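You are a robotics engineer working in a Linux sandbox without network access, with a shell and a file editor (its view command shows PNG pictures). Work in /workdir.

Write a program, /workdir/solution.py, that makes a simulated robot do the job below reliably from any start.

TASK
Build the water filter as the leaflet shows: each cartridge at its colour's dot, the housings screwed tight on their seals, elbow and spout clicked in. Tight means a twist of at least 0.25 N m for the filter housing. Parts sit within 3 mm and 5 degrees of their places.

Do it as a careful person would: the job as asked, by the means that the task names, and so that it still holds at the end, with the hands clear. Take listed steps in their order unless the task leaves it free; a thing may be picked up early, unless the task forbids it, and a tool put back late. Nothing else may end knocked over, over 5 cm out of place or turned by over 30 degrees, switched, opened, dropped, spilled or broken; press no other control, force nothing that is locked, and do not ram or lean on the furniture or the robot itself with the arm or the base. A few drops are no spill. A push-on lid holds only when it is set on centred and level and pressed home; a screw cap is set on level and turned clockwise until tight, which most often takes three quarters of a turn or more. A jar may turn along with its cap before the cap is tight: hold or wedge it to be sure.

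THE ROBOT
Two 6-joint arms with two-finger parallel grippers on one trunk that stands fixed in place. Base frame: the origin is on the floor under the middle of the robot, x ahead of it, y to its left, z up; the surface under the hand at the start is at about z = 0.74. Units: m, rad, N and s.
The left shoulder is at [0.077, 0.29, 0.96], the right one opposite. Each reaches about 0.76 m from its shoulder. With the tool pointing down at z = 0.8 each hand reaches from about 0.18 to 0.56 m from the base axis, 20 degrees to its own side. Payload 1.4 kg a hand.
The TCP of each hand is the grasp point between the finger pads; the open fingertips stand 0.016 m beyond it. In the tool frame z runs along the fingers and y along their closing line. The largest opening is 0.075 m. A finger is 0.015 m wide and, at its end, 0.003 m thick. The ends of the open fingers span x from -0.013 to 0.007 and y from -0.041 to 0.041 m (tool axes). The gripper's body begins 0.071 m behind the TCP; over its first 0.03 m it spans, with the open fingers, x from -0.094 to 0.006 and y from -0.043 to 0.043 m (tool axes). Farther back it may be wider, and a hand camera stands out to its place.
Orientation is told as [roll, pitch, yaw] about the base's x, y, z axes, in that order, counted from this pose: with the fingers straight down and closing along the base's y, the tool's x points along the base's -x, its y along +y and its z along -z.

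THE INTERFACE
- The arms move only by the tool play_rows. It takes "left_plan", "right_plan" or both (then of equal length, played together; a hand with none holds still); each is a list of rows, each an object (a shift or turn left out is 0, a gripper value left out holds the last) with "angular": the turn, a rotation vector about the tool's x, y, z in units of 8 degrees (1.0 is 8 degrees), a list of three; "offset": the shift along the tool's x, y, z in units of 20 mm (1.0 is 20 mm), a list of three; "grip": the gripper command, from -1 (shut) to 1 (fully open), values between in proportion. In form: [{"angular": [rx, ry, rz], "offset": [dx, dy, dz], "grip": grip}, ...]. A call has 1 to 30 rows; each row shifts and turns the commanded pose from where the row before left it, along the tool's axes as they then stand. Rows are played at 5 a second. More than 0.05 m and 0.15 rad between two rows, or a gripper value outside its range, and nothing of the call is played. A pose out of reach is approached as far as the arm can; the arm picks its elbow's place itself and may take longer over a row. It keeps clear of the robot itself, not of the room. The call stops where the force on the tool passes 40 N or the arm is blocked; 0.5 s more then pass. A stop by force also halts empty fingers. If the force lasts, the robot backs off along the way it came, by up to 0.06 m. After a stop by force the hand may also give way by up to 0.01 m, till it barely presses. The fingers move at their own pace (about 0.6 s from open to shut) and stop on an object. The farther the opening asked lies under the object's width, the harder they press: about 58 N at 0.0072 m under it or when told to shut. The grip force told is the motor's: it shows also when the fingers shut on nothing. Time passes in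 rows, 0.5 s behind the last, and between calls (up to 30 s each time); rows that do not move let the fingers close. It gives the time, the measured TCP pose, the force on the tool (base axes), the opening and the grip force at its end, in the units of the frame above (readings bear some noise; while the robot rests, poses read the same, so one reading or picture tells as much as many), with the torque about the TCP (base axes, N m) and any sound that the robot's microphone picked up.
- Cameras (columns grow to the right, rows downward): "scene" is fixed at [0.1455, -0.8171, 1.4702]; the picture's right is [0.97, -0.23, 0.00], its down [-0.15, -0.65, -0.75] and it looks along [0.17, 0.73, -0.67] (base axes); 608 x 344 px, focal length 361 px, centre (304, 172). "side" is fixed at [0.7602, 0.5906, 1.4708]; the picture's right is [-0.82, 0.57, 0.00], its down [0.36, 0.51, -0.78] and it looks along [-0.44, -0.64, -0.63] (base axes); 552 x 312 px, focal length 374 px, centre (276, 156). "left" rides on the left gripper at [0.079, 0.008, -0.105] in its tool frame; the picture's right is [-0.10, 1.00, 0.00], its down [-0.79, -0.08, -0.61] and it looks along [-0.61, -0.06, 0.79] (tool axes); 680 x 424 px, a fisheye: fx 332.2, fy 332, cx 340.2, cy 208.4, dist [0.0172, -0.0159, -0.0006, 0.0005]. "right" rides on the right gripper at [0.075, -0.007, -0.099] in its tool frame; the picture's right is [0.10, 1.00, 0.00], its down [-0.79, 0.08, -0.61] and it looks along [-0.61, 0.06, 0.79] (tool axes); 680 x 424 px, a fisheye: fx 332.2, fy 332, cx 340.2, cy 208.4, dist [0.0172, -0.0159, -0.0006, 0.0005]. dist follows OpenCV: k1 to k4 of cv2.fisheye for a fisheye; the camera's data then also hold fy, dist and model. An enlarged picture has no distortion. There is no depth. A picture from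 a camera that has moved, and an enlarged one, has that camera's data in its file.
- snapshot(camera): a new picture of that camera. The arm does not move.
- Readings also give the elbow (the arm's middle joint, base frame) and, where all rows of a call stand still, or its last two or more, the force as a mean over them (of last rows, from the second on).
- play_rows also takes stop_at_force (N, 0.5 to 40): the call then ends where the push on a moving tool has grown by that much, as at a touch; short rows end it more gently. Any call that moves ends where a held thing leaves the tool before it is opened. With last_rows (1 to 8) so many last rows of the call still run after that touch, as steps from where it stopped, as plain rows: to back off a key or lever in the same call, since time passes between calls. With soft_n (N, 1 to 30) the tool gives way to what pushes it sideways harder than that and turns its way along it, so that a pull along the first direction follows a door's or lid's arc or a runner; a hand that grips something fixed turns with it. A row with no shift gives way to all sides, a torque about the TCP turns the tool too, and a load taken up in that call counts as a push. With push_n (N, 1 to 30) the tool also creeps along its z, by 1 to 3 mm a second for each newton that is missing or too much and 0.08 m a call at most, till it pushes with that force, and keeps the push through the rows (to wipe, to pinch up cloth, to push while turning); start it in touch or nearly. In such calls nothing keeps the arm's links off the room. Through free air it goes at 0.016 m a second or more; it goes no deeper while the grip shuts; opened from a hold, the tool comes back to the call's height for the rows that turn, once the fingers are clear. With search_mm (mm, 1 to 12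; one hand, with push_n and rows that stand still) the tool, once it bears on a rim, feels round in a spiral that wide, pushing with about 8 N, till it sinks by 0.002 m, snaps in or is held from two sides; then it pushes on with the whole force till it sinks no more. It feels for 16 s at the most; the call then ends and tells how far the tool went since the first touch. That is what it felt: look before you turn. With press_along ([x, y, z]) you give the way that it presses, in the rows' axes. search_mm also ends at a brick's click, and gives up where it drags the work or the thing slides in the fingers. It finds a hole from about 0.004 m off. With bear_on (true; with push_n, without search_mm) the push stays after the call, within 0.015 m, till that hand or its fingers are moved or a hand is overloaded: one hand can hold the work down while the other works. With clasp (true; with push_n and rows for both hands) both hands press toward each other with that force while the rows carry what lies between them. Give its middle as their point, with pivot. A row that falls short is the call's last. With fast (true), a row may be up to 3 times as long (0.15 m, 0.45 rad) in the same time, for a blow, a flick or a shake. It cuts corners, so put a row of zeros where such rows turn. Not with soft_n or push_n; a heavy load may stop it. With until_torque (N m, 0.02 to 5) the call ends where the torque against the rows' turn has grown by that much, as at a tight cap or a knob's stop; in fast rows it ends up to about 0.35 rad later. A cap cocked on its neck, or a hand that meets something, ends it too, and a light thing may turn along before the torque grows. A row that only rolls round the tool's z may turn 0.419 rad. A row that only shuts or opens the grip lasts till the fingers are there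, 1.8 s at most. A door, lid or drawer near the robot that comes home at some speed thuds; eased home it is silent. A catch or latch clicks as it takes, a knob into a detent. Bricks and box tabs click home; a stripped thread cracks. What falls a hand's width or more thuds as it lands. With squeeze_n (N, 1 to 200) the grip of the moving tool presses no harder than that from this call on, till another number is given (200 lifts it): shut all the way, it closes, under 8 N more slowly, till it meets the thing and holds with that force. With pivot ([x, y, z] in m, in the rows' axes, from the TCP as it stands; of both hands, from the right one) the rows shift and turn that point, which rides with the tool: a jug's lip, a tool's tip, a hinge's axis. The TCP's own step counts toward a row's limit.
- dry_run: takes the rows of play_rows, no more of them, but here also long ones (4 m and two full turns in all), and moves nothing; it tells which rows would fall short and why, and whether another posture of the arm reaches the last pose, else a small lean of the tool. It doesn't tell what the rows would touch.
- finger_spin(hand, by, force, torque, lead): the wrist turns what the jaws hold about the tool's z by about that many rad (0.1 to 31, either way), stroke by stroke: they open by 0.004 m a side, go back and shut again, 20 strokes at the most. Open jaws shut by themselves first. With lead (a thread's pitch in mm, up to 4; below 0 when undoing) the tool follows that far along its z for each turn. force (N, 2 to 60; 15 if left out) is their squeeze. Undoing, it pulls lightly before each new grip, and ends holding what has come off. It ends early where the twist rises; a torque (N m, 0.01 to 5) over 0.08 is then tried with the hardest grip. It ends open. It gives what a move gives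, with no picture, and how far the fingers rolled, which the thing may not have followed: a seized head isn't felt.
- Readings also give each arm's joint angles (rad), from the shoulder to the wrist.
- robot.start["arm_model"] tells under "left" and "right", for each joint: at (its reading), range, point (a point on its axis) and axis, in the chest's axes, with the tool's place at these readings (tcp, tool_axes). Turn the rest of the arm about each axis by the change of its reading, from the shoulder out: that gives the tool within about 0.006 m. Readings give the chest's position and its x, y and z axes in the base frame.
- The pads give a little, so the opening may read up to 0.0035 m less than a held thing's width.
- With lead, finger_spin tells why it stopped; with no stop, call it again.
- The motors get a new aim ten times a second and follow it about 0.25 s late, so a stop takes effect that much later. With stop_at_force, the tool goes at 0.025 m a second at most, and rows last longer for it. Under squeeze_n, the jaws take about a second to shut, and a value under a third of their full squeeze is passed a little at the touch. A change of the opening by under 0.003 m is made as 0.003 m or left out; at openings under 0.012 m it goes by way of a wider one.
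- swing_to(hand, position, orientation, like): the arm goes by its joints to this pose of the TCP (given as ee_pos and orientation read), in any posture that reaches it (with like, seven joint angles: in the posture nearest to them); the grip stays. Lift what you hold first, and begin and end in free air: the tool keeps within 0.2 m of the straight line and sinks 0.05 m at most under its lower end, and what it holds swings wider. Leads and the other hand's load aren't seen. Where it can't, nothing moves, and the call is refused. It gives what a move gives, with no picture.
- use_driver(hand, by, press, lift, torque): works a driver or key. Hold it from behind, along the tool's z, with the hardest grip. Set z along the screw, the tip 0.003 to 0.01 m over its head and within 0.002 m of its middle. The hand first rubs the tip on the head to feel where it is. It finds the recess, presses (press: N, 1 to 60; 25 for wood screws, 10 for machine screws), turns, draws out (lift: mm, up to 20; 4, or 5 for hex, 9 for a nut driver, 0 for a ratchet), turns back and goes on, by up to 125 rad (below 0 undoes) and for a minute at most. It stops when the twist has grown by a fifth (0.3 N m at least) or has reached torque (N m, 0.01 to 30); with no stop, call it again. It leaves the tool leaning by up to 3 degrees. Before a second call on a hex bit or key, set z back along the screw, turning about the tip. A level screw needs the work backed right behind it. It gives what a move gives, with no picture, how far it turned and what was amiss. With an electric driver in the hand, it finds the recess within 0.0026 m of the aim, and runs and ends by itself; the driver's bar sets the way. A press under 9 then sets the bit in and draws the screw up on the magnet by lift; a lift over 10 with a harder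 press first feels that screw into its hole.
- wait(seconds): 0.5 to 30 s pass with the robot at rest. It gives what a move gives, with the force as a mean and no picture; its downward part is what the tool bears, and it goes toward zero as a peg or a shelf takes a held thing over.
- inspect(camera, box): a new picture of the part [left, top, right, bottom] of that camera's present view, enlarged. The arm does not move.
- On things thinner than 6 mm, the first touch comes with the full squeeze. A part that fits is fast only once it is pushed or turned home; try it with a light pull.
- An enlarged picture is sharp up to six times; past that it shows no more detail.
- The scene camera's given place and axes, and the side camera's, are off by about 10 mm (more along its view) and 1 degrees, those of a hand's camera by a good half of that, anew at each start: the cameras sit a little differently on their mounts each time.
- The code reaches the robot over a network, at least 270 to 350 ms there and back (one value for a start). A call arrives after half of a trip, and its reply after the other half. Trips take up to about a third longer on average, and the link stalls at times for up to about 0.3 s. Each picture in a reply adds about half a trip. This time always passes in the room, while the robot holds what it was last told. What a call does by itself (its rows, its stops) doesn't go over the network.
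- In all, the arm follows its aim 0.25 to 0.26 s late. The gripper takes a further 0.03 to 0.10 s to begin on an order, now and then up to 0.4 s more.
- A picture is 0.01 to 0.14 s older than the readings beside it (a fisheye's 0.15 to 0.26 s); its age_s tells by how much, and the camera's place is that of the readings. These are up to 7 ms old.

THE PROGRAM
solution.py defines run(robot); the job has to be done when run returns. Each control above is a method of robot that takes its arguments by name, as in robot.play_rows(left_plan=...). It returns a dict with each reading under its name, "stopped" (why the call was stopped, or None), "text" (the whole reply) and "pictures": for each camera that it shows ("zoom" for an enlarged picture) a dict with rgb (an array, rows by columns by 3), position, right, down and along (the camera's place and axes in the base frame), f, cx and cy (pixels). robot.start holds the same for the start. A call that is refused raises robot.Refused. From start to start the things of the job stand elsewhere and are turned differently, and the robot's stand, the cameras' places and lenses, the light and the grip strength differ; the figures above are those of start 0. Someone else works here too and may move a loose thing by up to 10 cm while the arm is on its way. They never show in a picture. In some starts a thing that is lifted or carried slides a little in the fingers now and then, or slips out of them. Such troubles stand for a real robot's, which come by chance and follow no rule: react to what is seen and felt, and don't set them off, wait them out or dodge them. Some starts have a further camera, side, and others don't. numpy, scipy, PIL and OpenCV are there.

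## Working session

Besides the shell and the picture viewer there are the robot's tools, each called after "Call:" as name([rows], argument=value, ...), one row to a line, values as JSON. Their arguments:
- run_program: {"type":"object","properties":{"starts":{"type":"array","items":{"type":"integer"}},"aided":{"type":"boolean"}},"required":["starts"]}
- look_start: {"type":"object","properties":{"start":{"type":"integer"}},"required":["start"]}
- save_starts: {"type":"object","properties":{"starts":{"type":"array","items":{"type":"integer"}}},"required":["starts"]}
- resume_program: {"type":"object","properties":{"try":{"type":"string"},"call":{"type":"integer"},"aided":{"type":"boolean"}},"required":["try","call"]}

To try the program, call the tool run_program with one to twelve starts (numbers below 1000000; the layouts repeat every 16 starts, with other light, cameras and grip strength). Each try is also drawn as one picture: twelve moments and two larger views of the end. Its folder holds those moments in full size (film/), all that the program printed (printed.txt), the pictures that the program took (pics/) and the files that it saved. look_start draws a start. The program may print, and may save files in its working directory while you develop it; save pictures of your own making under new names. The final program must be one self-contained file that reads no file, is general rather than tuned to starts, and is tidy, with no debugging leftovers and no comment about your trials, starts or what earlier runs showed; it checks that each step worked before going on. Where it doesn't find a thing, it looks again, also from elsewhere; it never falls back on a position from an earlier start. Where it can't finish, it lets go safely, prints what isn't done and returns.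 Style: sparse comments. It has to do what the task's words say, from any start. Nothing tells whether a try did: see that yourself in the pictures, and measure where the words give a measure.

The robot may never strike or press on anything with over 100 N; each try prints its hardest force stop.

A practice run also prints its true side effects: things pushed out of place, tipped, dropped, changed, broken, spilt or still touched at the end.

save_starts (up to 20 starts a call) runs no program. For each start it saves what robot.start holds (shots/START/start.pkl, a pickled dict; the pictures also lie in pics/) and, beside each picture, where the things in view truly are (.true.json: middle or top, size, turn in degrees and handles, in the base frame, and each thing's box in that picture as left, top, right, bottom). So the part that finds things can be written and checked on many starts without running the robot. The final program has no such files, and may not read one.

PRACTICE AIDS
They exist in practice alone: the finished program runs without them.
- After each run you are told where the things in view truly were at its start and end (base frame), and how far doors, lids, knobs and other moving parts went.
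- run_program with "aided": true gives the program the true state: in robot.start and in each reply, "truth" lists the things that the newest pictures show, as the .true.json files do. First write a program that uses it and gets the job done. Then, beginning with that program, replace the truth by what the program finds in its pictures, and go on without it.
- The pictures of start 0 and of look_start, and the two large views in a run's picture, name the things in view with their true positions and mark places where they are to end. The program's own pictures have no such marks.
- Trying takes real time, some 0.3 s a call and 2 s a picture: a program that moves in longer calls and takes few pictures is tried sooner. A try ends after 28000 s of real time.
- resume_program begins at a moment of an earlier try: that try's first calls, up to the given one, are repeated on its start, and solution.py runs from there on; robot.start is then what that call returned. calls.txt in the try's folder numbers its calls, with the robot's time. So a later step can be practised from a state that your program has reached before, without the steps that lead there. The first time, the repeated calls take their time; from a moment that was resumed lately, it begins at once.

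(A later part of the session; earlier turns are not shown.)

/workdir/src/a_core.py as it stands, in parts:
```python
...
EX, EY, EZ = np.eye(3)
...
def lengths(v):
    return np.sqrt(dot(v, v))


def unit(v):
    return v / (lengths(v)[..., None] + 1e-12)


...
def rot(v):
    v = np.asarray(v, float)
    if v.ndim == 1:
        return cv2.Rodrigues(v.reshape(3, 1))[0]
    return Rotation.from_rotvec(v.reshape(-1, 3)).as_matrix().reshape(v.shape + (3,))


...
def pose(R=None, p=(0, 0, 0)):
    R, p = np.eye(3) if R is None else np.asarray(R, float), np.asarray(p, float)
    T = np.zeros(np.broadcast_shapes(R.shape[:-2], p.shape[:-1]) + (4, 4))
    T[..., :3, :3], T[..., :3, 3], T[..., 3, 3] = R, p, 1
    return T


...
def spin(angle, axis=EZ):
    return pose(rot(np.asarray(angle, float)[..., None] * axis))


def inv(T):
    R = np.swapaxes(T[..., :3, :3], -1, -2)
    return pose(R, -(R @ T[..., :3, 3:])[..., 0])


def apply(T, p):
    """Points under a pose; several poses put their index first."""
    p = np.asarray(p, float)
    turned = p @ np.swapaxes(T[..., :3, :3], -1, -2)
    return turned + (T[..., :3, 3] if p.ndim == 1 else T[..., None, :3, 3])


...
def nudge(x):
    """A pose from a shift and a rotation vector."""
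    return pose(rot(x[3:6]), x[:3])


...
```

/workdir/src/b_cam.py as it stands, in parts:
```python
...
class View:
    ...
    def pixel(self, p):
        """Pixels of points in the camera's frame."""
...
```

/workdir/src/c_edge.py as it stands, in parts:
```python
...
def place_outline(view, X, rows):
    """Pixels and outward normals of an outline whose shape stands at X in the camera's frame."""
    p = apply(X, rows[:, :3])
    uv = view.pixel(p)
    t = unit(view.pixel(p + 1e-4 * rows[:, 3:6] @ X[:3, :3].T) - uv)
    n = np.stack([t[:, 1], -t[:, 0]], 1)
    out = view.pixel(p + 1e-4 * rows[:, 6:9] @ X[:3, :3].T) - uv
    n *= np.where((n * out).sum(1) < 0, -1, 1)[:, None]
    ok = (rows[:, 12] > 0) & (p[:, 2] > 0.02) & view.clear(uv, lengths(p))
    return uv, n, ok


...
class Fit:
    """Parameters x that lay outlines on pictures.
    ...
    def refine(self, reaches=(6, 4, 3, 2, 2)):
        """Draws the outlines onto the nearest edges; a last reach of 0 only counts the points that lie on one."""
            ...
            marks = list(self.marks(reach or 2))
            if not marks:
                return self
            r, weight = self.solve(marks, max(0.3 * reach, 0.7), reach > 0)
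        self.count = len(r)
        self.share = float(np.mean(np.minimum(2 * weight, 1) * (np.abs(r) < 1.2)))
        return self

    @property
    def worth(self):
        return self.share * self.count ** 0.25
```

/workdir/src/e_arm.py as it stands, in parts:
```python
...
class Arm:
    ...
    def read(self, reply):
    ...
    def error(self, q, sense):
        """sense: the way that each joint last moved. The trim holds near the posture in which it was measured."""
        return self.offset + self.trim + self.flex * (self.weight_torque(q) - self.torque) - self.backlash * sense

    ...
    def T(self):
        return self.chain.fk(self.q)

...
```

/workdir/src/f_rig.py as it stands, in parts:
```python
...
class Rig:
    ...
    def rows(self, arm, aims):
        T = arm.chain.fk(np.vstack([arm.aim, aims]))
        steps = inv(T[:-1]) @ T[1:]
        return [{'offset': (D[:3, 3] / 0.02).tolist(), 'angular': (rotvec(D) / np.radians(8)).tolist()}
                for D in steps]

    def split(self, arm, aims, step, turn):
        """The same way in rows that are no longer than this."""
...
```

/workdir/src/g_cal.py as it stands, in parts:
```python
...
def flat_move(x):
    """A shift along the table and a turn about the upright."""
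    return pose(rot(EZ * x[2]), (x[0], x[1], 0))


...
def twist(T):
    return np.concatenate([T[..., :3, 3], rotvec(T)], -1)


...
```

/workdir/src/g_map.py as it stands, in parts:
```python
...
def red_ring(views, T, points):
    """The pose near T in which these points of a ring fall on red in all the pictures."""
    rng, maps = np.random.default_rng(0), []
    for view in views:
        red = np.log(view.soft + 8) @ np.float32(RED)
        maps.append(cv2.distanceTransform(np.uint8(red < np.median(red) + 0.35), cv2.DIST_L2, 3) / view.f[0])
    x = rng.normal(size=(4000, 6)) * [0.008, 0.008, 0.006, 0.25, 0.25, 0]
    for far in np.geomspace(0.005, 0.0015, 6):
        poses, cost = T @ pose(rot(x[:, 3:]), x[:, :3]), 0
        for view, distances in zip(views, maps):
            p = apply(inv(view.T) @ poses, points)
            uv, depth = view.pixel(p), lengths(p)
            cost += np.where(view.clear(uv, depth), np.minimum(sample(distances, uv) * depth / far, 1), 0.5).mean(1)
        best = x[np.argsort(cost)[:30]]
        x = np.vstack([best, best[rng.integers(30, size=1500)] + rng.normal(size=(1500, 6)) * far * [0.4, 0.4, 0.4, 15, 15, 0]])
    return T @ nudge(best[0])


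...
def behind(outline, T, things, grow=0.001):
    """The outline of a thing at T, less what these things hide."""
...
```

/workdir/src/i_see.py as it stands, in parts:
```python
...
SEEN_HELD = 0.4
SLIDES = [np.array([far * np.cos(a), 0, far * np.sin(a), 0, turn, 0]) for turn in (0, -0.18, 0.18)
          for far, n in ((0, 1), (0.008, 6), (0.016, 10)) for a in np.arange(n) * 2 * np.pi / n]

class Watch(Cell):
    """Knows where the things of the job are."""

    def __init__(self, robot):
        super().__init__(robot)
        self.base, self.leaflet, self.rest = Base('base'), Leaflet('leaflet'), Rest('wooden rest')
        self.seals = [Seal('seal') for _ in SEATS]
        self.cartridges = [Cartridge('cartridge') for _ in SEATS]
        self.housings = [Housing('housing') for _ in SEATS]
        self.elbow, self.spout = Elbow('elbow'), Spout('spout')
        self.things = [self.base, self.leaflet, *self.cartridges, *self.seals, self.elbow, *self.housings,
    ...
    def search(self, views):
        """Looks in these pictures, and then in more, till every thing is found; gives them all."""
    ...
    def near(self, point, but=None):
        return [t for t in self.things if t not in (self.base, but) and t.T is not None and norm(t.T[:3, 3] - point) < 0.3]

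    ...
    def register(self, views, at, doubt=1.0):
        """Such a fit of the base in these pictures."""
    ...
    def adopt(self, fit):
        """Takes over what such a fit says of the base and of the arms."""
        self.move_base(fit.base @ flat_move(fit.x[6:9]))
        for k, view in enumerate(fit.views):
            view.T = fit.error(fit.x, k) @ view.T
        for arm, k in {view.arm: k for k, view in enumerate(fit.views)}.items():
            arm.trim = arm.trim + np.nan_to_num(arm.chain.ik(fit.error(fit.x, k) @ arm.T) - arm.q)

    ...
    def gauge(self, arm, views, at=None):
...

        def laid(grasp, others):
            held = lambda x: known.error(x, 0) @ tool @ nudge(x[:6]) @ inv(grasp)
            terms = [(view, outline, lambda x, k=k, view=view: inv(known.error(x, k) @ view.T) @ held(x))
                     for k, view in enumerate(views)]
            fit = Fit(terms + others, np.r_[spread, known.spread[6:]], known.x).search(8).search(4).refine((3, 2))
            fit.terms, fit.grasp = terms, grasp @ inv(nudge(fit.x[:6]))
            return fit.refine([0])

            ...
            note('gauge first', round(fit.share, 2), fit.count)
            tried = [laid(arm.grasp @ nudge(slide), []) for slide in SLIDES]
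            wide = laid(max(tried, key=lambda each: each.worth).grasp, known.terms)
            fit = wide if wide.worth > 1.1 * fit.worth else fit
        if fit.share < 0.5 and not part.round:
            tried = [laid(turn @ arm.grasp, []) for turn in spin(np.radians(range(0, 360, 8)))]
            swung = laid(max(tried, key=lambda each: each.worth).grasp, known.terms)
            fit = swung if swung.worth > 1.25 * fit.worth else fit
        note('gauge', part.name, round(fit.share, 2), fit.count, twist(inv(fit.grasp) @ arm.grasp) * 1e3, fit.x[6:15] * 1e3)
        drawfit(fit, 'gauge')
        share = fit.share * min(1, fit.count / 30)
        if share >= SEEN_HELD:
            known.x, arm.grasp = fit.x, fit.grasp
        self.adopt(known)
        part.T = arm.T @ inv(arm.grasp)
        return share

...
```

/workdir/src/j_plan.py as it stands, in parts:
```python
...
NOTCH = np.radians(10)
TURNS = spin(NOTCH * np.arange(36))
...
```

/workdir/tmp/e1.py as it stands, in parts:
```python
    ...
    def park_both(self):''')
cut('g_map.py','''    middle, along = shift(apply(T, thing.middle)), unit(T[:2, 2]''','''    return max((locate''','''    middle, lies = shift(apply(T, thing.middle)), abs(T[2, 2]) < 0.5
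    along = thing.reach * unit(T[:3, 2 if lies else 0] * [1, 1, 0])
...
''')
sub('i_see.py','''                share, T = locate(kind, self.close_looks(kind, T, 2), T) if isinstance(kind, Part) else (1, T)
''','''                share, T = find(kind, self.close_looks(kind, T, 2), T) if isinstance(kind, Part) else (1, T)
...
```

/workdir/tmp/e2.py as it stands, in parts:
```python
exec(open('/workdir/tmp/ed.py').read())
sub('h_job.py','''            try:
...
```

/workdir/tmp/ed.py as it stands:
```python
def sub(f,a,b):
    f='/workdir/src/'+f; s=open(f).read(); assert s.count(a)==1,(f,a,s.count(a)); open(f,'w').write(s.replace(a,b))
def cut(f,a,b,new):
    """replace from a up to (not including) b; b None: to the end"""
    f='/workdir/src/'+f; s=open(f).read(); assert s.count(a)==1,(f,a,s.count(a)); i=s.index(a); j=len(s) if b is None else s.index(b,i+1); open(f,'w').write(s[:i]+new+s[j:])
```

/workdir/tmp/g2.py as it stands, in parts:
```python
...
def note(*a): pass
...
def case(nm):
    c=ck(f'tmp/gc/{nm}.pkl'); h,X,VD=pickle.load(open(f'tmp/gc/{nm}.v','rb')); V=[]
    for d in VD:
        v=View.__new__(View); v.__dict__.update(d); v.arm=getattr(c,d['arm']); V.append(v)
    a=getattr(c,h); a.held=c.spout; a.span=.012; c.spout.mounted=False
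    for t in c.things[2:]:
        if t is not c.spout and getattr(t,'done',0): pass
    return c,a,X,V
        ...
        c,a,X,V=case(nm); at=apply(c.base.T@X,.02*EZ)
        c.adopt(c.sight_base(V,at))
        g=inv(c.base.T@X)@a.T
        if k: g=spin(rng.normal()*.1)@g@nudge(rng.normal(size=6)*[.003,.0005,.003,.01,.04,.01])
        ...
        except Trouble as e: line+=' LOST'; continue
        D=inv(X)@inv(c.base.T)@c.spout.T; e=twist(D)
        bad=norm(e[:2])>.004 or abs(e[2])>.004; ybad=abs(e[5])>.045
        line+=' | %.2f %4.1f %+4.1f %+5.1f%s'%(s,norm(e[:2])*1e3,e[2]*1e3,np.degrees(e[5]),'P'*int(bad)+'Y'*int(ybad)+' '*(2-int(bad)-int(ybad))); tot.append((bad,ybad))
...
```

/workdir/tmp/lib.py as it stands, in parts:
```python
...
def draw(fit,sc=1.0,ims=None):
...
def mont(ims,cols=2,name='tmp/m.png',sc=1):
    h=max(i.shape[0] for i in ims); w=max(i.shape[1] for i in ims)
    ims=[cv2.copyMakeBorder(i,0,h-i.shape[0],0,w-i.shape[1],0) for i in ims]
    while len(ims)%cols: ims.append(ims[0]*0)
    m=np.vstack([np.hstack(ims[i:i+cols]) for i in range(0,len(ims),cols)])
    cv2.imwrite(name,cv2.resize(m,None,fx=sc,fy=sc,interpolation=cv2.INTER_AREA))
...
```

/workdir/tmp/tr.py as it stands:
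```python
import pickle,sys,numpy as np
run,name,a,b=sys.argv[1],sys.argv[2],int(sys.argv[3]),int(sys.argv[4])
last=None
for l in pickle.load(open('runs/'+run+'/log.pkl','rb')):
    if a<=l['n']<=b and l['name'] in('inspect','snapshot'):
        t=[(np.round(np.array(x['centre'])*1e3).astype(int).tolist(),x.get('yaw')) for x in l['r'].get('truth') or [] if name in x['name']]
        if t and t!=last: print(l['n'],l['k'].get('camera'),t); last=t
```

```bash
cd /workdir && cat tmp/ed.py; cat > tmp/g3.py <<'E'
# reference fits: many starts, best by likelihood
exec(open('tmp/g2.py').read().split("if __name__")[0])
ims=[]
for nm in sys.argv[1].split():
    c,a,X,V=case(nm); at=apply(c.base.T@X,.02*EZ)
    known=c.register(V,at); print(nm,'base',round(known.share,2),known.count,end=' ')
    c.adopt(known); known=c.register(V,at); part=c.spout; tool=a.T; part.T=c.base.T@X
    outline = behind(part.outline, part.T, c.near(part.T[:3, 3], part) + [c.base])
    spread = np.array([0.002, 0.0008, 0.002, 0.04, 0.04, 0.04])
    def laid(grasp,others,r):
        held = lambda x: known.error(x, 0) @ tool @ nudge(x[:6]) @ inv(grasp)
        terms = [(view, outline, lambda x, k=k, view=view: inv(known.error(x, k) @ view.T) @ held(x)) for k, view in enumerate(V)]
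        fit = Fit(terms + others, np.r_[spread, known.spread[6:]], known.x)
        for q in r: fit.search(q)
        fit.refine((3, 2)); fit.terms, fit.grasp = terms, grasp @ inv(nudge(fit.x[:6])); fit.P=inv(fit.base@flat_move(fit.x[6:9]))@held(fit.x) if 0 else inv(known.base@flat_move(fit.x[6:9]))@held(fit.x)
        return fit.refine([0])
    rng=np.random.default_rng(0); g0=inv(c.base.T@X)@a.T; F=[]
    for k in range(24):
        g=spin(rng.normal()*.02)@g0@nudge(rng.normal(size=6)*[.003,.0005,.003,.01,.05,.01]*(k>0))
        f=laid(g,[],(24,8,4) if k%2 else (8,4)); F.append(f)
    L=lambda f:f.count*(f.share-.35)
    f=max(F,key=L); f=laid(f.grasp,known.terms,(4,))
    print(round(f.share,2),f.count,(twist(inv(X)@f.P)*1e3).round(1),np.round(sorted(L(x) for x in F)[::-4]),flush=True)
    pickle.dump(f.P,open(f'tmp/gc/{nm}.ref','wb')); ims+=draw(f,.5)[:2]
mont(ims,6,'tmp/m%s.png'%os.environ.get('K',''))
E
python - <<'E'
exec(open('/workdir/tmp/ed.py').read())
sub('c_edge',"""    t = unit(view.pixel(p + 1e-4 * rows[:, 3:6] @ X[:3, :3].T) - uv)
    n = np.stack([t[:, 1], -t[:, 0]], 1)
""","""    t = view.pixel(p + 1e-4 * rows[:, 3:6] @ X[:3, :3].T) - uv
    n, end_on = unit(np.stack([t[:, 1], -t[:, 0]], 1)), lengths(t) * lengths(p) < 0.2e-4 * view.f[0]
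""")
sub('c_edge',"(p[:, 2] > 0.02) & view.clear","(p[:, 2] > 0.02) & ~end_on & view.clear")
E
sed -i '2i import os' tmp/g3.py
export OMP_NUM_THREADS=1 OPENBLAS_NUM_THREADS=1; (K=0 python tmp/g3.py "65_691 65_695 65_699 65_709 65_715 65_721 66_666 66_671 69_1025 72_790 76_811 76_824" > tmp/o0 2>&1 & K=1 python tmp/g3.py "76_834 78_652 78_656 78_670 78_680 78_696 78_704 78_751 78_770 80_887 70_710 74_861" > tmp/o1 2>&1; wait); cat tmp/o0 tmp/o1
```

```text
def sub(f,a,b):
    f='/workdir/src/'+f; s=open(f).read(); assert s.count(a)==1,(f,a,s.count(a)); open(f,'w').write(s.replace(a,b))
def cut(f,a,b,new):
    """replace from a up to (not including) b; b None: to the end"""
    f='/workdir/src/'+f; s=open(f).read(); assert s.count(a)==1,(f,a,s.count(a)); i=s.index(a); j=len(s) if b is None else s.index(b,i+1); open(f,'w').write(s[:i]+new+s[j:])
65_691 base 0.69 124 0.71 108 [-1.5  5.1  0.6 48.5 29.7 11.2] [42. 38. 29. 26. 25. 17.]
65_695 base 0.76 129 0.55 96 [-4.2  4.2  2.3 48.3 49.3 16.8] [28. 22. 18. 13. 10.  6.]
65_699 base 0.66 130 0.68 97 [-1.2  2.7  0.7 28.9 21.6 21.8] [37. 24. 20. 17. 14.  3.]
65_709 base 0.75 122 0.73 128 [ 0.1  0.6 -1.   8.7  0.1  0. ] [51. 45. 42. 29. 22. 18.]
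65_715 base 0.93 74 0.64 156 [-1.4  0.7 -0.5  9.9  5.9 -0.6] [43. 37. 18.  8.  4. -1.]
65_721 base 0.4 79 0.61 152 [-2.6  2.6 -1.5  5.7 14.6  2.6] [46. 40. 32. 27. 23. 13.]
66_666 base 0.86 116 0.58 187 [ 0.2  0.2 -0.8  6.3 -1.9 -5.9] [47. 40. 38. 33. 30. 17.]
66_671 base 0.67 117 0.57 193 [ 0.7 -0.6 -2.  -5.5  4.1  1.7] [48. 32. 29. 27. 25. 23.]
69_1025 base 0.14 14 0.3 128 [  2.6  -0.4  -2.5  27.1 -24.5  40.7] [ -3.  -8. -13. -18. -22. -24.]
72_790 base 0.73 87 0.65 171 [ -3.3  -4.   -1.1 -33.4  16.8  13.9] [51. 48. 45. 43. 40. 22.]
76_811 base 0.84 133 0.71 99 [  1.5   0.2  -0.3  14.3 -22.9  21.6] [37. 35. 33. 29. 25.  9.]
76_824 base 0.71 130 0.63 151 [ -1.2   1.7  -1.1   4.2   4.6 -11. ] [51. 46. 39. 36. 29. 23.]
76_834 base 0.44 183 0.59 175 [  0.3   1.4  -3.   13.3 -12.3  -1.5] [56. 43. 40. 37. 30. 21.]
78_652 base 0.65 128 0.56 99 [ -1.9  -8.5   1.  -77.2  10.9   3.5] [ 30.  27.  20.  16.  11. -12.]
78_656 base 0.68 130 0.55 92 [ -1.4  -8.9   1.1 -69.1  14.3   2.7] [28. 27. 25. 22. 15. -3.]
78_670 base 0.71 129 0.53 103 [ -3.2  -3.3   1.4 -18.3  34.8 -12.1] [34. 24. 23. 20. 14.  5.]
78_680 base 0.72 128 0.49 104 [-1.7  6.6  1.7 74.2 17.5 -5.8] [24. 16. 12. 10.  7. -0.]
78_696 base 0.78 133 0.59 100 [-0.8  1.3  0.6 34.5  5.8 -3.4] [29. 25. 24. 21. 19. 10.]
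78_704 base 0.72 117 0.6 95 [  5.8  -6.7  -2.6 -50.5 -45.4 -40.6] [29. 26. 23. 18. 14.  8.]
78_751 base 0.62 90 0.52 75 [ -0.6  -0.9  -0.3  11.3  -7.2 -30.3] [30. 30. 28. 27. 23. 11.]
78_770 base 0.84 49 0.61 142 [  0.6  -3.4  -4.8  14.2 -16.8  -4.1] [45. 36. 30. 24. 18. 15.]
80_887 base 0.79 95 0.73 143 [  1.7   0.1  -1.6  -5.3 -15.5  -4. ] [55. 51. 47. 37. 32. 15.]
70_710 base 0.88 198 0.76 163 [-0.1 -1.4 -0.2 -2.5 -0.5 14.4] [77. 73. 71. 64. 61. 14.]
74_861 base 0.49 66 0.66 129 [-0.8  0.5 -1.2  8.6  0.8  9.4] [44. 43. 40. 38. 32. 25.]Traceback (most recent call last):
  File "<stdin>", line 2, in <module>
  File "<string>", line 2, in sub
FileNotFoundError: [Errno 2] No such file or directory: '/workdir/src/c_edge'
```

```bash
cd /workdir && python - <<'E'
exec(open('/workdir/tmp/ed.py').read())
sub('c_edge.py',"""    t = unit(view.pixel(p + 1e-4 * rows[:, 3:6] @ X[:3, :3].T) - uv)
    n = np.stack([t[:, 1], -t[:, 0]], 1)
""","""    t = view.pixel(p + 1e-4 * rows[:, 3:6] @ X[:3, :3].T) - uv
    n, end_on = unit(np.stack([t[:, 1], -t[:, 0]], 1)), lengths(t) * lengths(p) < 0.2e-4 * view.f[0]
""")
sub('c_edge.py',"(p[:, 2] > 0.02) & view.clear","(p[:, 2] > 0.02) & ~end_on & view.clear")
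E
export OMP_NUM_THREADS=1 OPENBLAS_NUM_THREADS=1; (K=0 python tmp/g3.py "65_691 65_695 65_699 65_709 65_715 65_721 66_666 66_671 69_1025 72_790 76_811 76_824" > tmp/o0 2>&1 & K=1 python tmp/g3.py "76_834 78_652 78_656 78_670 78_680 78_696 78_704 78_751 78_770 80_887 70_710 74_861" > tmp/o1 2>&1; wait); cat tmp/o0 tmp/o1
```

```text
65_691 base 0.69 124 0.74 93 [-1.6  5.1  0.7 48.7 30.5 11.8] [40. 36. 33. 29. 27. 19.]
65_695 base 0.76 125 0.53 81 [-4.1  4.2  2.3 48.9 48.  20.7] [18. 16. 15. 12.  7.  5.]
65_699 base 0.66 130 0.69 85 [ -1.1   2.5   1.1  24.5  20.9 -54.4] [30. 27. 26. 21. 10.  4.]
65_709 base 0.75 122 0.76 115 [ 0.   1.  -0.9 11.8 -0.1  0.5] [52. 47. 44. 35. 23. 14.]
65_715 base 0.93 74 0.66 137 [-0.7  1.1 -1.1 10.5  5.  -2.6] [37. 36. 19. 11.  7. -3.]
65_721 base 0.4 79 0.65 133 [-2.3  2.4 -1.6  4.8 12.4  2.3] [42. 38. 33. 23. 13.  9.]
66_666 base 0.85 111 0.6 152 [ 0.3  0.4 -0.9  8.  -4.7 -6.8] [41. 39. 38. 36. 28. 17.]
66_671 base 0.65 113 0.62 165 [ 0.8 -0.1 -1.9 -3.2  3.4 -0. ] [50. 44. 41. 33. 28. 19.]
69_1025 base 0.14 14 0.2 94 [-14.7 -13.3   5.1 -64.4  99.4  15.6] [-13. -17. -19. -21. -21. -23.]
72_790 base 0.73 87 0.61 139 [ -1.4  -0.1  -1.7 -12.   11.5  15.3] [43. 41. 35. 32. 29. 25.]
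76_811 base 0.83 123 0.79 86 [  1.7  -0.   -0.5  13.2 -23.7  21.6] [41. 38. 34. 29. 26. 22.]
76_824 base 0.69 126 0.73 136 [ -1.1   1.3  -1.2   2.4   4.4 -11.4] [50. 46. 43. 33. 30. 22.]
76_834 base 0.44 173 0.57 163 [  0.9   1.6  -3.1  12.3 -16.6  -1. ] [54. 46. 41. 39. 33. 24.]
78_652 base 0.65 128 0.52 87 [ -1.9  -8.4   1.1 -77.1  11.4   3.1] [27. 26. 22. 19. 12. -0.]
78_656 base 0.68 130 0.47 81 [ -1.7  -7.6   1.7 -58.8  14.3   9.7] [24. 20. 16. 14.  8. -3.]
78_670 base 0.71 129 0.65 81 [ -4.5  -1.5   2.1  -8.8  52.3 -19.1] [26. 23. 20. 18. 17. 15.]
78_680 base 0.72 128 0.53 81 [ -0.5   4.    0.6  55.2  15.4 -37.2] [20. 16. 12. 10.  8.  6.]
78_696 base 0.78 133 0.65 84 [ -1.8   2.5   1.8   6.8   2.9 -26.1] [27. 25. 23. 22. 22. 12.]
78_704 base 0.72 117 0.72 78 [  2.4  -2.8  -0.7 -24.9 -23.7 -15. ] [30. 27. 25. 24. 15. 13.]
78_751 base 0.62 88 0.61 70 [-0.7  0.3 -0.  23.1 -6.7 -5.1] [31. 29. 27. 25. 23. 11.]
78_770 base 0.84 49 0.6 137 [  0.7  -2.9  -5.2  18.6 -17.3  -1.8] [48. 34. 28. 26. 22. 16.]
80_887 base 0.78 90 0.72 109 [  2.    0.8  -1.9  -3.4 -14.3  -5.8] [42. 41. 37. 31. 27. 15.]
70_710 base 0.88 198 0.76 162 [-0.1 -1.4 -0.2 -2.6 -0.4 14.7] [76. 73. 72. 63. 61. 11.]
74_861 base 0.49 66 0.71 123 [-0.8  0.6 -1.2  9.5  0.9  8.8] [45. 43. 41. 39. 38. 19.]
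```

View /workdir/tmp/m1.png

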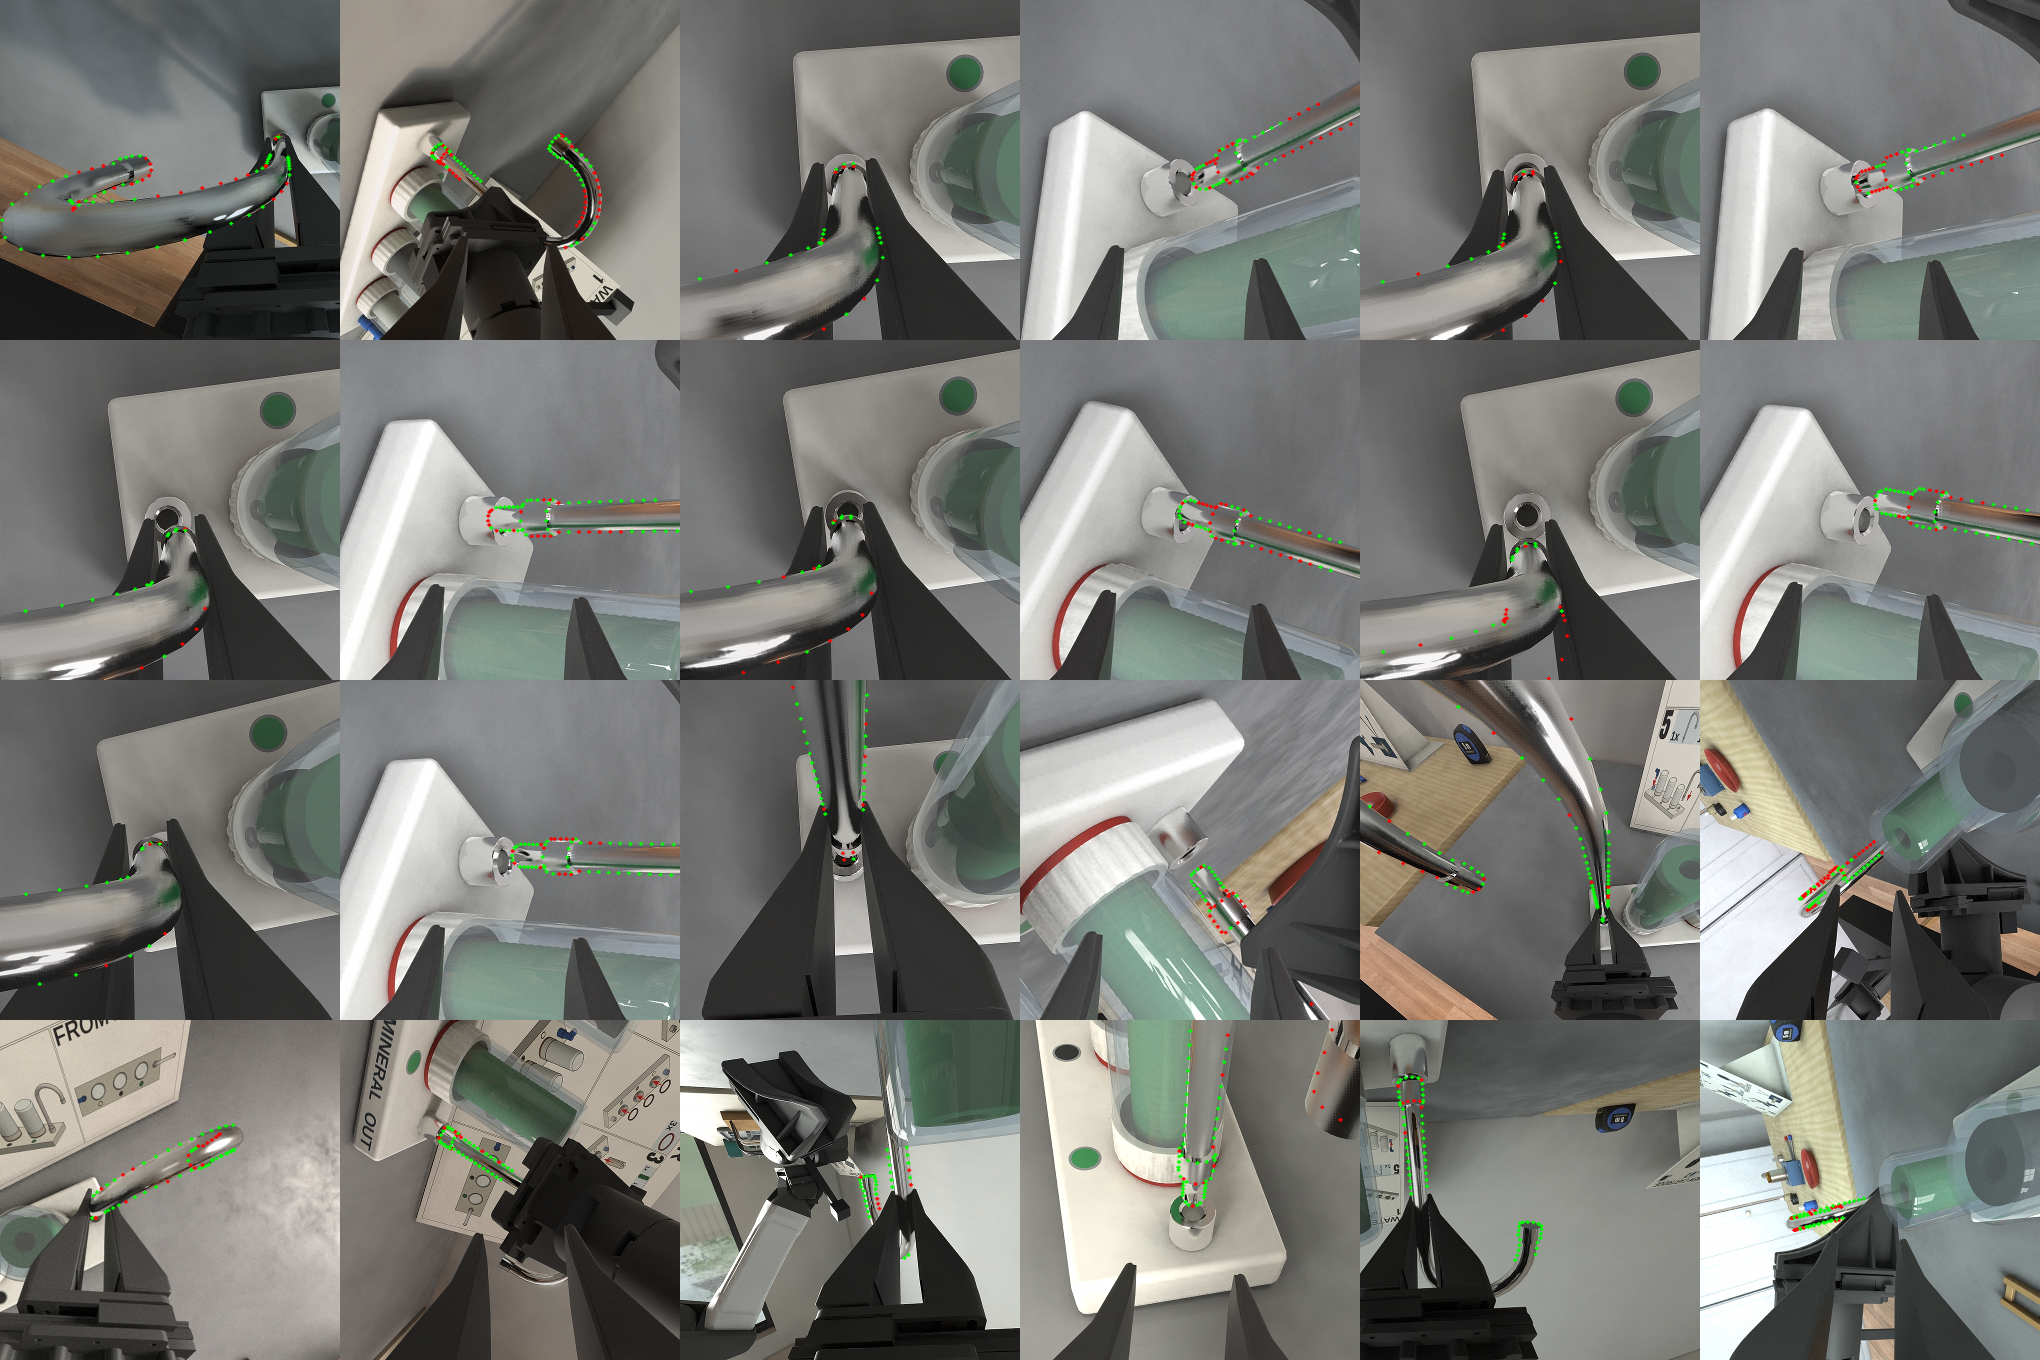

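```bash
cd /workdir && python - <<'E'
exec(open('/workdir/tmp/ed.py').read())
sub('c_edge.py',"""        return self.share * self.count ** 0.25
""","""        \"\"\"How many more points lie on an edge than would by chance.\"\"\"
        return (self.share - 0.35) * self.count
""")
cut('i_see.py',"        def laid(grasp, others):","        note('gauge', part.name",'''        def laid(grasp, others=(), reach=8):
            held = lambda x: known.error(x, 0) @ tool @ nudge(x[:6]) @ inv(grasp)
            terms = [(view, outline, lambda x, k=k, view=view: inv(known.error(x, k) @ view.T) @ held(x))
                     for k, view in enumerate(views)]
            fit = Fit([*terms, *others], np.r_[spread, known.spread[6:]], known.x).close_in(reach)
            fit.terms, fit.grasp = terms, grasp @ inv(nudge(fit.x[:6]))
            return fit.refine([0])

        def bettered(fit):
            for reach in (32, 16) * (not part.round):
                slips = nudge(self.rng.normal(size=(8, 6)) * spread * reach / 20)
                fit = best_fit([fit, *(laid(fit.grasp @ slip, reach=reach) for slip in slips)])
            return fit

        fit = laid(arm.grasp, known.terms)
        if fit.share < 0.75 and not part.round:
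            fit = laid(bettered(fit).grasp, known.terms, 4)
        if fit.share < 0.6 or fit.count < 20:
            note('gauge first', round(fit.share, 2), fit.count)
            starts = [*arm.grasp @ nudge(SLIDES), *(TURNS @ arm.grasp if not part.round else [])]
            wide = laid(bettered(best_fit(map(laid, starts))).grasp, known.terms)
            fit = wide if wide.worth > fit.worth + 0.06 * fit.count else fit
''')
sub('c_edge.py',"""    @property
    def worth(self):""","""    def close_in(self, reach):
        while reach >= 4:
            self.search(reach)
            reach /= 2
        return self.refine((3, 2))

    @property
    def worth(self):""")
s=open('/workdir/src/c_edge.py').read()
s+='''

def best_fit(fits):
    return max(fits, key=lambda fit: fit.worth)
'''
open('/workdir/src/c_edge.py','w').write(s)
E
grep -n "def nudge" -A6 src/a_core.py; grep -n "^TURNS\|^NOTCH" src/*.py
sed -i 's/D=inv(X)@inv(c.base.T)@c.spout.T/D=inv(R)@inv(c.base.T)@c.spout.T/; s/g=inv(c.base.T@X)@a.T/R=pickle.load(open(f"tmp\/gc\/{nm}.ref","rb")); g=inv(c.base.T@R)@a.T/; s/ 69_1025//; s/c.adopt(c.sight_base(V,at))/c.adopt(c.register(V,at))/; s/bad=norm(e\[:2\])>.004 or abs(e\[2\])>.004/bad=norm(e[:2])>.002 or abs(e[2])>.003/' tmp/g2.py
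```

```text
76:def nudge(x):
77-    """A pose from a shift and a rotation vector."""
78-    return pose(rot(x[3:6]), x[:3])
79-
80-
81-def frame(z, x, p=(0, 0, 0)):
82-    """The pose with this z axis whose x axis lies nearest to x."""
src/j_plan.py:5:NOTCH = np.radians(10)
src/j_plan.py:6:TURNS = spin(NOTCH * np.arange(36))
```

```bash
cd /workdir && python - <<'E'
exec(open('/workdir/tmp/ed.py').read())
sub('a_core.py',"return pose(rot(x[3:6]), x[:3])","return pose(rot(x[..., 3:6]), x[..., :3])")
sub('j_plan.py',"""NOTCH = np.radians(10)
TURNS = spin(NOTCH * np.arange(36))
""","")
cut('i_see.py',"SLIDES = ","\n\nclass Watch","""NOTCH = np.radians(10)
TURNS = spin(NOTCH * np.arange(36))
SLIDES = nudge(np.array([[far * np.cos(a), 0, far * np.sin(a), 0, turn, 0] for turn in (0, -0.18, 0.18)
                         for far, n in ((0, 1), (0.008, 6), (0.016, 10)) for a in np.arange(n) * 2 * np.pi / n]))
""")
sub('i_see.py',"arm.grasp @ nudge(SLIDES)","arm.grasp @ SLIDES")
sub('g_map.py',"T @ pose(rot(x[:, 3:]), x[:, :3]), 0","T @ nudge(x), 0")
E
grep -n "nudge(\[" src/*.py; export OMP_NUM_THREADS=1 OPENBLAS_NUM_THREADS=1; (timeout 560 python tmp/g2.py 0 > tmp/o0 2>&1 & timeout 560 python tmp/g2.py 1 > tmp/o1 2>&1; wait); sort tmp/o0 tmp/o1
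```

```text
65_691   | 0.74  0.0 -0.0  +0.0   | 0.73  0.3 +0.1  -8.9Y  | 0.72  0.0 +0.0  +0.1   | 0.68  3.5 +1.0  +6.4PY | 0.78  0.2 +0.0  -8.3Y  25s
65_695   | 0.54  0.0 +0.1  +0.2   | 0.54  0.2 +0.1 -11.3Y  | 0.54  0.0 +0.0  +0.0   | 0.60  0.0 +0.1  +1.2   | 0.60  0.2 +0.2  -9.6Y  92s
65_699   | 0.64  0.1 -0.3  +0.3   | 0.65  0.2 +0.0  -9.1Y  | 0.64  0.3 -0.5  +4.5Y  | 0.65  0.3 -0.6  +4.4Y  | 0.60  0.2 -0.3  -7.6Y  24s
65_709   | 0.74  0.2 +0.0  -0.0   | 0.72  0.1 -0.0  -0.0   | 0.69  0.8 -0.7  -0.0   | 0.76  0.1 -0.0  -0.0   | 0.71  0.0 +0.0  -0.1   21s
65_715   | 0.65  0.0 +0.0  +0.0   | 0.61  0.2 -0.0  +0.0   | 0.63  0.3 +0.3  +0.1   | 0.65  0.3 +0.2  -0.0   | 0.61  0.3 +0.3  +0.1   21s
65_721   | 0.64 10.7 +4.2  -0.2P  | 0.40 13.0 +3.3 -12.6PY | 0.63  5.2 +2.0  -0.1P  | 0.61  0.5 +0.4  -0.2   | 0.55  3.4 +0.7  -0.0P  59s
66_666   | 0.58  0.5 +0.1  +0.1   | 0.60  0.0 -0.1  +0.0   | 0.60  0.0 +0.0  -0.0   | 0.59  0.3 +0.0  +0.1   | 0.55  0.3 -0.1  +0.1   109s
66_671   | 0.68  0.5 +0.2  -0.2   | 0.64  1.0 +0.1  -0.3   | 0.61  0.2 -0.0  +0.1   | 0.68  1.0 +0.1  -0.3   | 0.60  0.9 +0.5  +0.2   61s
72_790   | 0.62  3.8 -1.2  -0.4P  | 0.61  0.9 -0.5  -0.1   | 0.64  5.6 -1.3  -0.8P  | 0.61  3.5 -1.2  -0.4P  | 0.57  3.7 -1.2  -0.4P  42s
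76_811   | 0.81  0.0 +0.1  -0.0   | 0.73  0.0 -0.0  -8.8Y  | 0.80  0.1 +0.1  +0.3   | 0.76  0.0 +0.0  +5.4Y  | 0.76  2.9 +0.6  -9.5PY 7s
76_824   | 0.74  0.1 +0.0  -0.0   | 0.71  0.0 +0.0  +0.0   | 0.73  0.0 +0.0  -0.0   | 0.74  0.1 +0.0  -0.0   | 0.68  0.3 -0.1  +0.0   57s
76_834   | 0.64  4.2 +1.3  +0.2P  | 0.63  2.0 +3.2  -3.4PY | 0.69  3.0 +1.2  +0.0P  | 0.66  4.5 +1.3  +0.3P  | 0.53 10.9 +1.6  -4.5PY 107s
78_652   | 0.51  0.1 -0.1  -0.0   | 0.50  0.1 -0.1  -0.3   | 0.52  0.1 -0.0  -3.3Y  | 0.54  0.2 +0.1  -0.0   | 0.58  0.9 -0.5  -2.5   111s
78_656   | 0.63  1.4 -0.7  -0.4   | 0.54  1.6 -0.8  -5.6Y  | 0.54  0.6 -0.0  +0.3   | 0.56  1.4 -0.8  -0.5   | 0.54  1.7 -1.3  -4.5Y  93s
78_670   | 0.65  2.3 -0.7  -1.5P  | 0.62  2.4 -0.7 -12.0PY | 0.67  2.3 -0.7  -1.5P  | 0.61  2.4 -0.9  -2.0P  | 0.63  2.4 -0.8 -14.1PY 27s
78_696   | 0.76  1.5 -0.2  +1.6   | 0.59  1.9 -1.3 -14.0Y  | 0.58  0.5 +0.1  +4.4Y  | 0.67  0.1 -0.0  +4.7Y  | 0.73  1.6 -1.1  -1.7   61s
```

```bash
cd /workdir && for r in runs/057_start*; do awk '/strength/{s=1} /DONE elbow/{exit} s' $r/note.txt | grep -E "gauge elbow|snap [0-9]|on base" | sed -E 's/ +/ /g; s/([0-9])\.[0-9]{3,}/\1/g; s/\] \[.*//' | cut -c1-70 | tr '\n' '|'; echo; done | sed -E 's/\[[0-9]+\] //g; s/snap ([0-9.]+) \[[^|]*/s\1/g'; for r in runs/057_start*; do grep "on base spout" $r/note.txt | sed -E 's/ +/ /g; s/([0-9])\.[0-9]{3,}/\1/g' | while read l; do n=$(echo "$l" | sed -E 's/^\[([0-9]+)\].*/\1/'); echo "$r $l true $(python tmp/tr.py ${r#runs/} spout $((n-8)) $((n+3)) | tail -1 | sed 's/.*\], //') base $(python tmp/tr.py ${r#runs/} base $((n-30)) $((n+3)) | tail -1| sed 's/.*\], //')"; done; done
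```

```text
gauge elbow 0.84 68 [ 0 -0 -0 5 8 -14|s10.0|s12.0|on base elbow [0.79, 0.79, 0.79, 0.79, 0.42, 0.41] 104 [ -152 8 |
gauge elbow 0.59 25 [ 0 -0 -0 -3 5 -8|s10|on base elbow [0.63, 0.63, 0.63, 0.63, 0.39, 0.42] 100 [ -151 8 |
gauge elbow 0.74 46 [ 0 -0 0 11 -1 4|s10.0|on base elbow [0.59, 0.59, 0.59, 0.45, 0.38, 0.38] 102 [-151 7 3|
gauge elbow 0.75 46 [ 0 0 0 -3 9 12|s10|on base elbow [0.75, 0.75, 0.75, 0.75, 0.45, 0.48] 95 [ -151 8 3|
gauge elbow 0.57 35 [ 0 -0 0 -0 9 -7|s10|on base elbow [0.56, 0.56, 0.56, 0.56, 0.26, 0.36] 93 [-152 8 30|
gauge elbow 0.6 42 [ 0 0 -0 -4 7 -2|s10|s12|on base elbow [0.73, 0.73, 0.72, 0.73, 0.38, 0.44] 102 [ -152 7 |
gauge elbow 0.77 44 [ 0 0 1 -4 12 -9|s10.0|s12.0|on base elbow [0.71, 0.72, 0.55, 0.72, 0.44, 0.49] 96 [ -152 7 3|
gauge elbow 0.65 60 [-0 0 0 4 -4 4 |s10.0|on base elbow [0.75, 0.74, 0.74, 0.74, 0.32, 0.32] 94 [-151 8 30|
gauge elbow 0.79 29 [ 0 0 -0 5 19 7|s10.0|on base elbow [0.76, 0.76, 0.76, 0.42, 0.42, 0.43] 104 [-151 8 3|
gauge elbow 0.96 24 [ 0 -0 0 0 -0 -3|s10.0|s12.0|on base elbow [0.75, 0.75, 0.75, 0.75, 0.75, 0.78] 105 [ -151 8 |

gauge elbow 0.66 55 [-0 0 0 -0 4 2|s10.0|s12.0|on base elbow [0.7, 0.7, 0.7, 0.7, 0.41, 0.4] 96 [-151 8 30 -0 3|
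runs/057_start65 [728] on base spout [0.42, 0.44, 0.54, 0.35, 0.41, 0.39] 178 [ 152 8 29 4 10 -142] true 123.0)] base 131.0)]
runs/057_start66 [651] on base spout [0.67, 0.67, 0.54, 0.66, 0.59, 0.47] 250 [151 8 30 3 -3 31] true -88.0)] base -90.0)]
runs/057_start66 [679] on base spout [0.6, 0.59, 0.36, 0.43, 0.35, 0.37] 238 [152 7 28 -0 2 24] true -89.0)] base -90.0)]
runs/057_start69 [1006] on base spout [0.74, 0.74, 0.63, 0.59, 0.56, 0.56] 259 [151 7 31 -0 0 9] true -104.0)] base -105.0)]
runs/057_start69 [1038] on base spout [0.67, 0.67, 0.47, 0.5, 0.44, 0.41] 246 [151 7 30 -4 -4 19] true -104.0)] base -105.0)]
runs/057_start70 [738] on base spout [0.81, 0.82, 0.58, 0.81, 0.6, 0.57] 264 [152 7 31 5 -2 -0] true -81.0)] base -82.0)]
runs/057_start70 [769] on base spout [0.76, 0.77, 0.51, 0.54, 0.55, 0.55] 214 [152 8 29 2 -0 -14] true -82.0)] base -82.0)]
runs/057_start71 [631] on base spout [0.75, 0.75, 0.59, 0.6, 0.58, 0.55] 264 [152 7 31 2 -1 5] true -88.0)] base -88.0)]
runs/057_start71 [655] on base spout [0.64, 0.64, 0.55, 0.56, 0.53, 0.52] 251 [152 7 29 -2 -2 -2] true -89.0)] base -88.0)]
runs/057_start72 [773] on base spout [0.69, 0.69, 0.54, 0.54, 0.54, 0.49] 259 [152 8 30 0 -1 20] true -72.0)] base -73.0)]
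runs/057_start72 [797] on base spout [0.53, 0.54, 0.33, 0.39, 0.3, 0.34] 202 [152 7 30 -9 29 31 ] true -72.0)] base -73.0)]
runs/057_start72 [822] on base spout [0.57, 0.57, 0.36, 0.4, 0.36, 0.37] 178 [152 7 29 -6 14 13] true -73.0)] base -73.0)]
runs/057_start72 [848] on base spout [0.69, 0.7, 0.52, 0.54, 0.53, 0.56] 253 [151 8 29 -4 -0 -7 ] true -74.0)] base -73.0)]
runs/057_start74 [870] on base spout [0.72, 0.71, 0.59, 0.61, 0.55, 0.62] 209 [151 7 29 1 -1 1] true 103.0)] base 103.0)]
runs/057_start76 [841] on base spout [0.66, 0.69, 0.35, 0.46, 0.31, 0.43] 201 [151 7 29 -1 -5 -17] true 121.0)] base 122.0)]
runs/057_start77 [765] on base spout [0.79, 0.78, 0.58, 0.68, 0.54, 0.57] 250 [152 8 30 -6 5 14] true -107.0)] base -108.0)]
runs/057_start78 [782] on base spout [0.69, 0.68, 0.61, 0.65, 0.65, 0.61] 191 [151 8 29 -11 -10 -50] true 116.0)] base 118.0)]
runs/057_start80 [873] on base spout [0.67, 0.68, 0.56, 0.56, 0.58, 0.53] 262 [151 8 31 -1 -3 11.71 ] true -93.0)] base -94.0)]
runs/057_start80 [899] on base spout [0.54, 0.53, 0.4, 0.45, 0.42, 0.44] 237 [152 7 30 1 -5 20 ] true -93.0)] base -94.0)]
```

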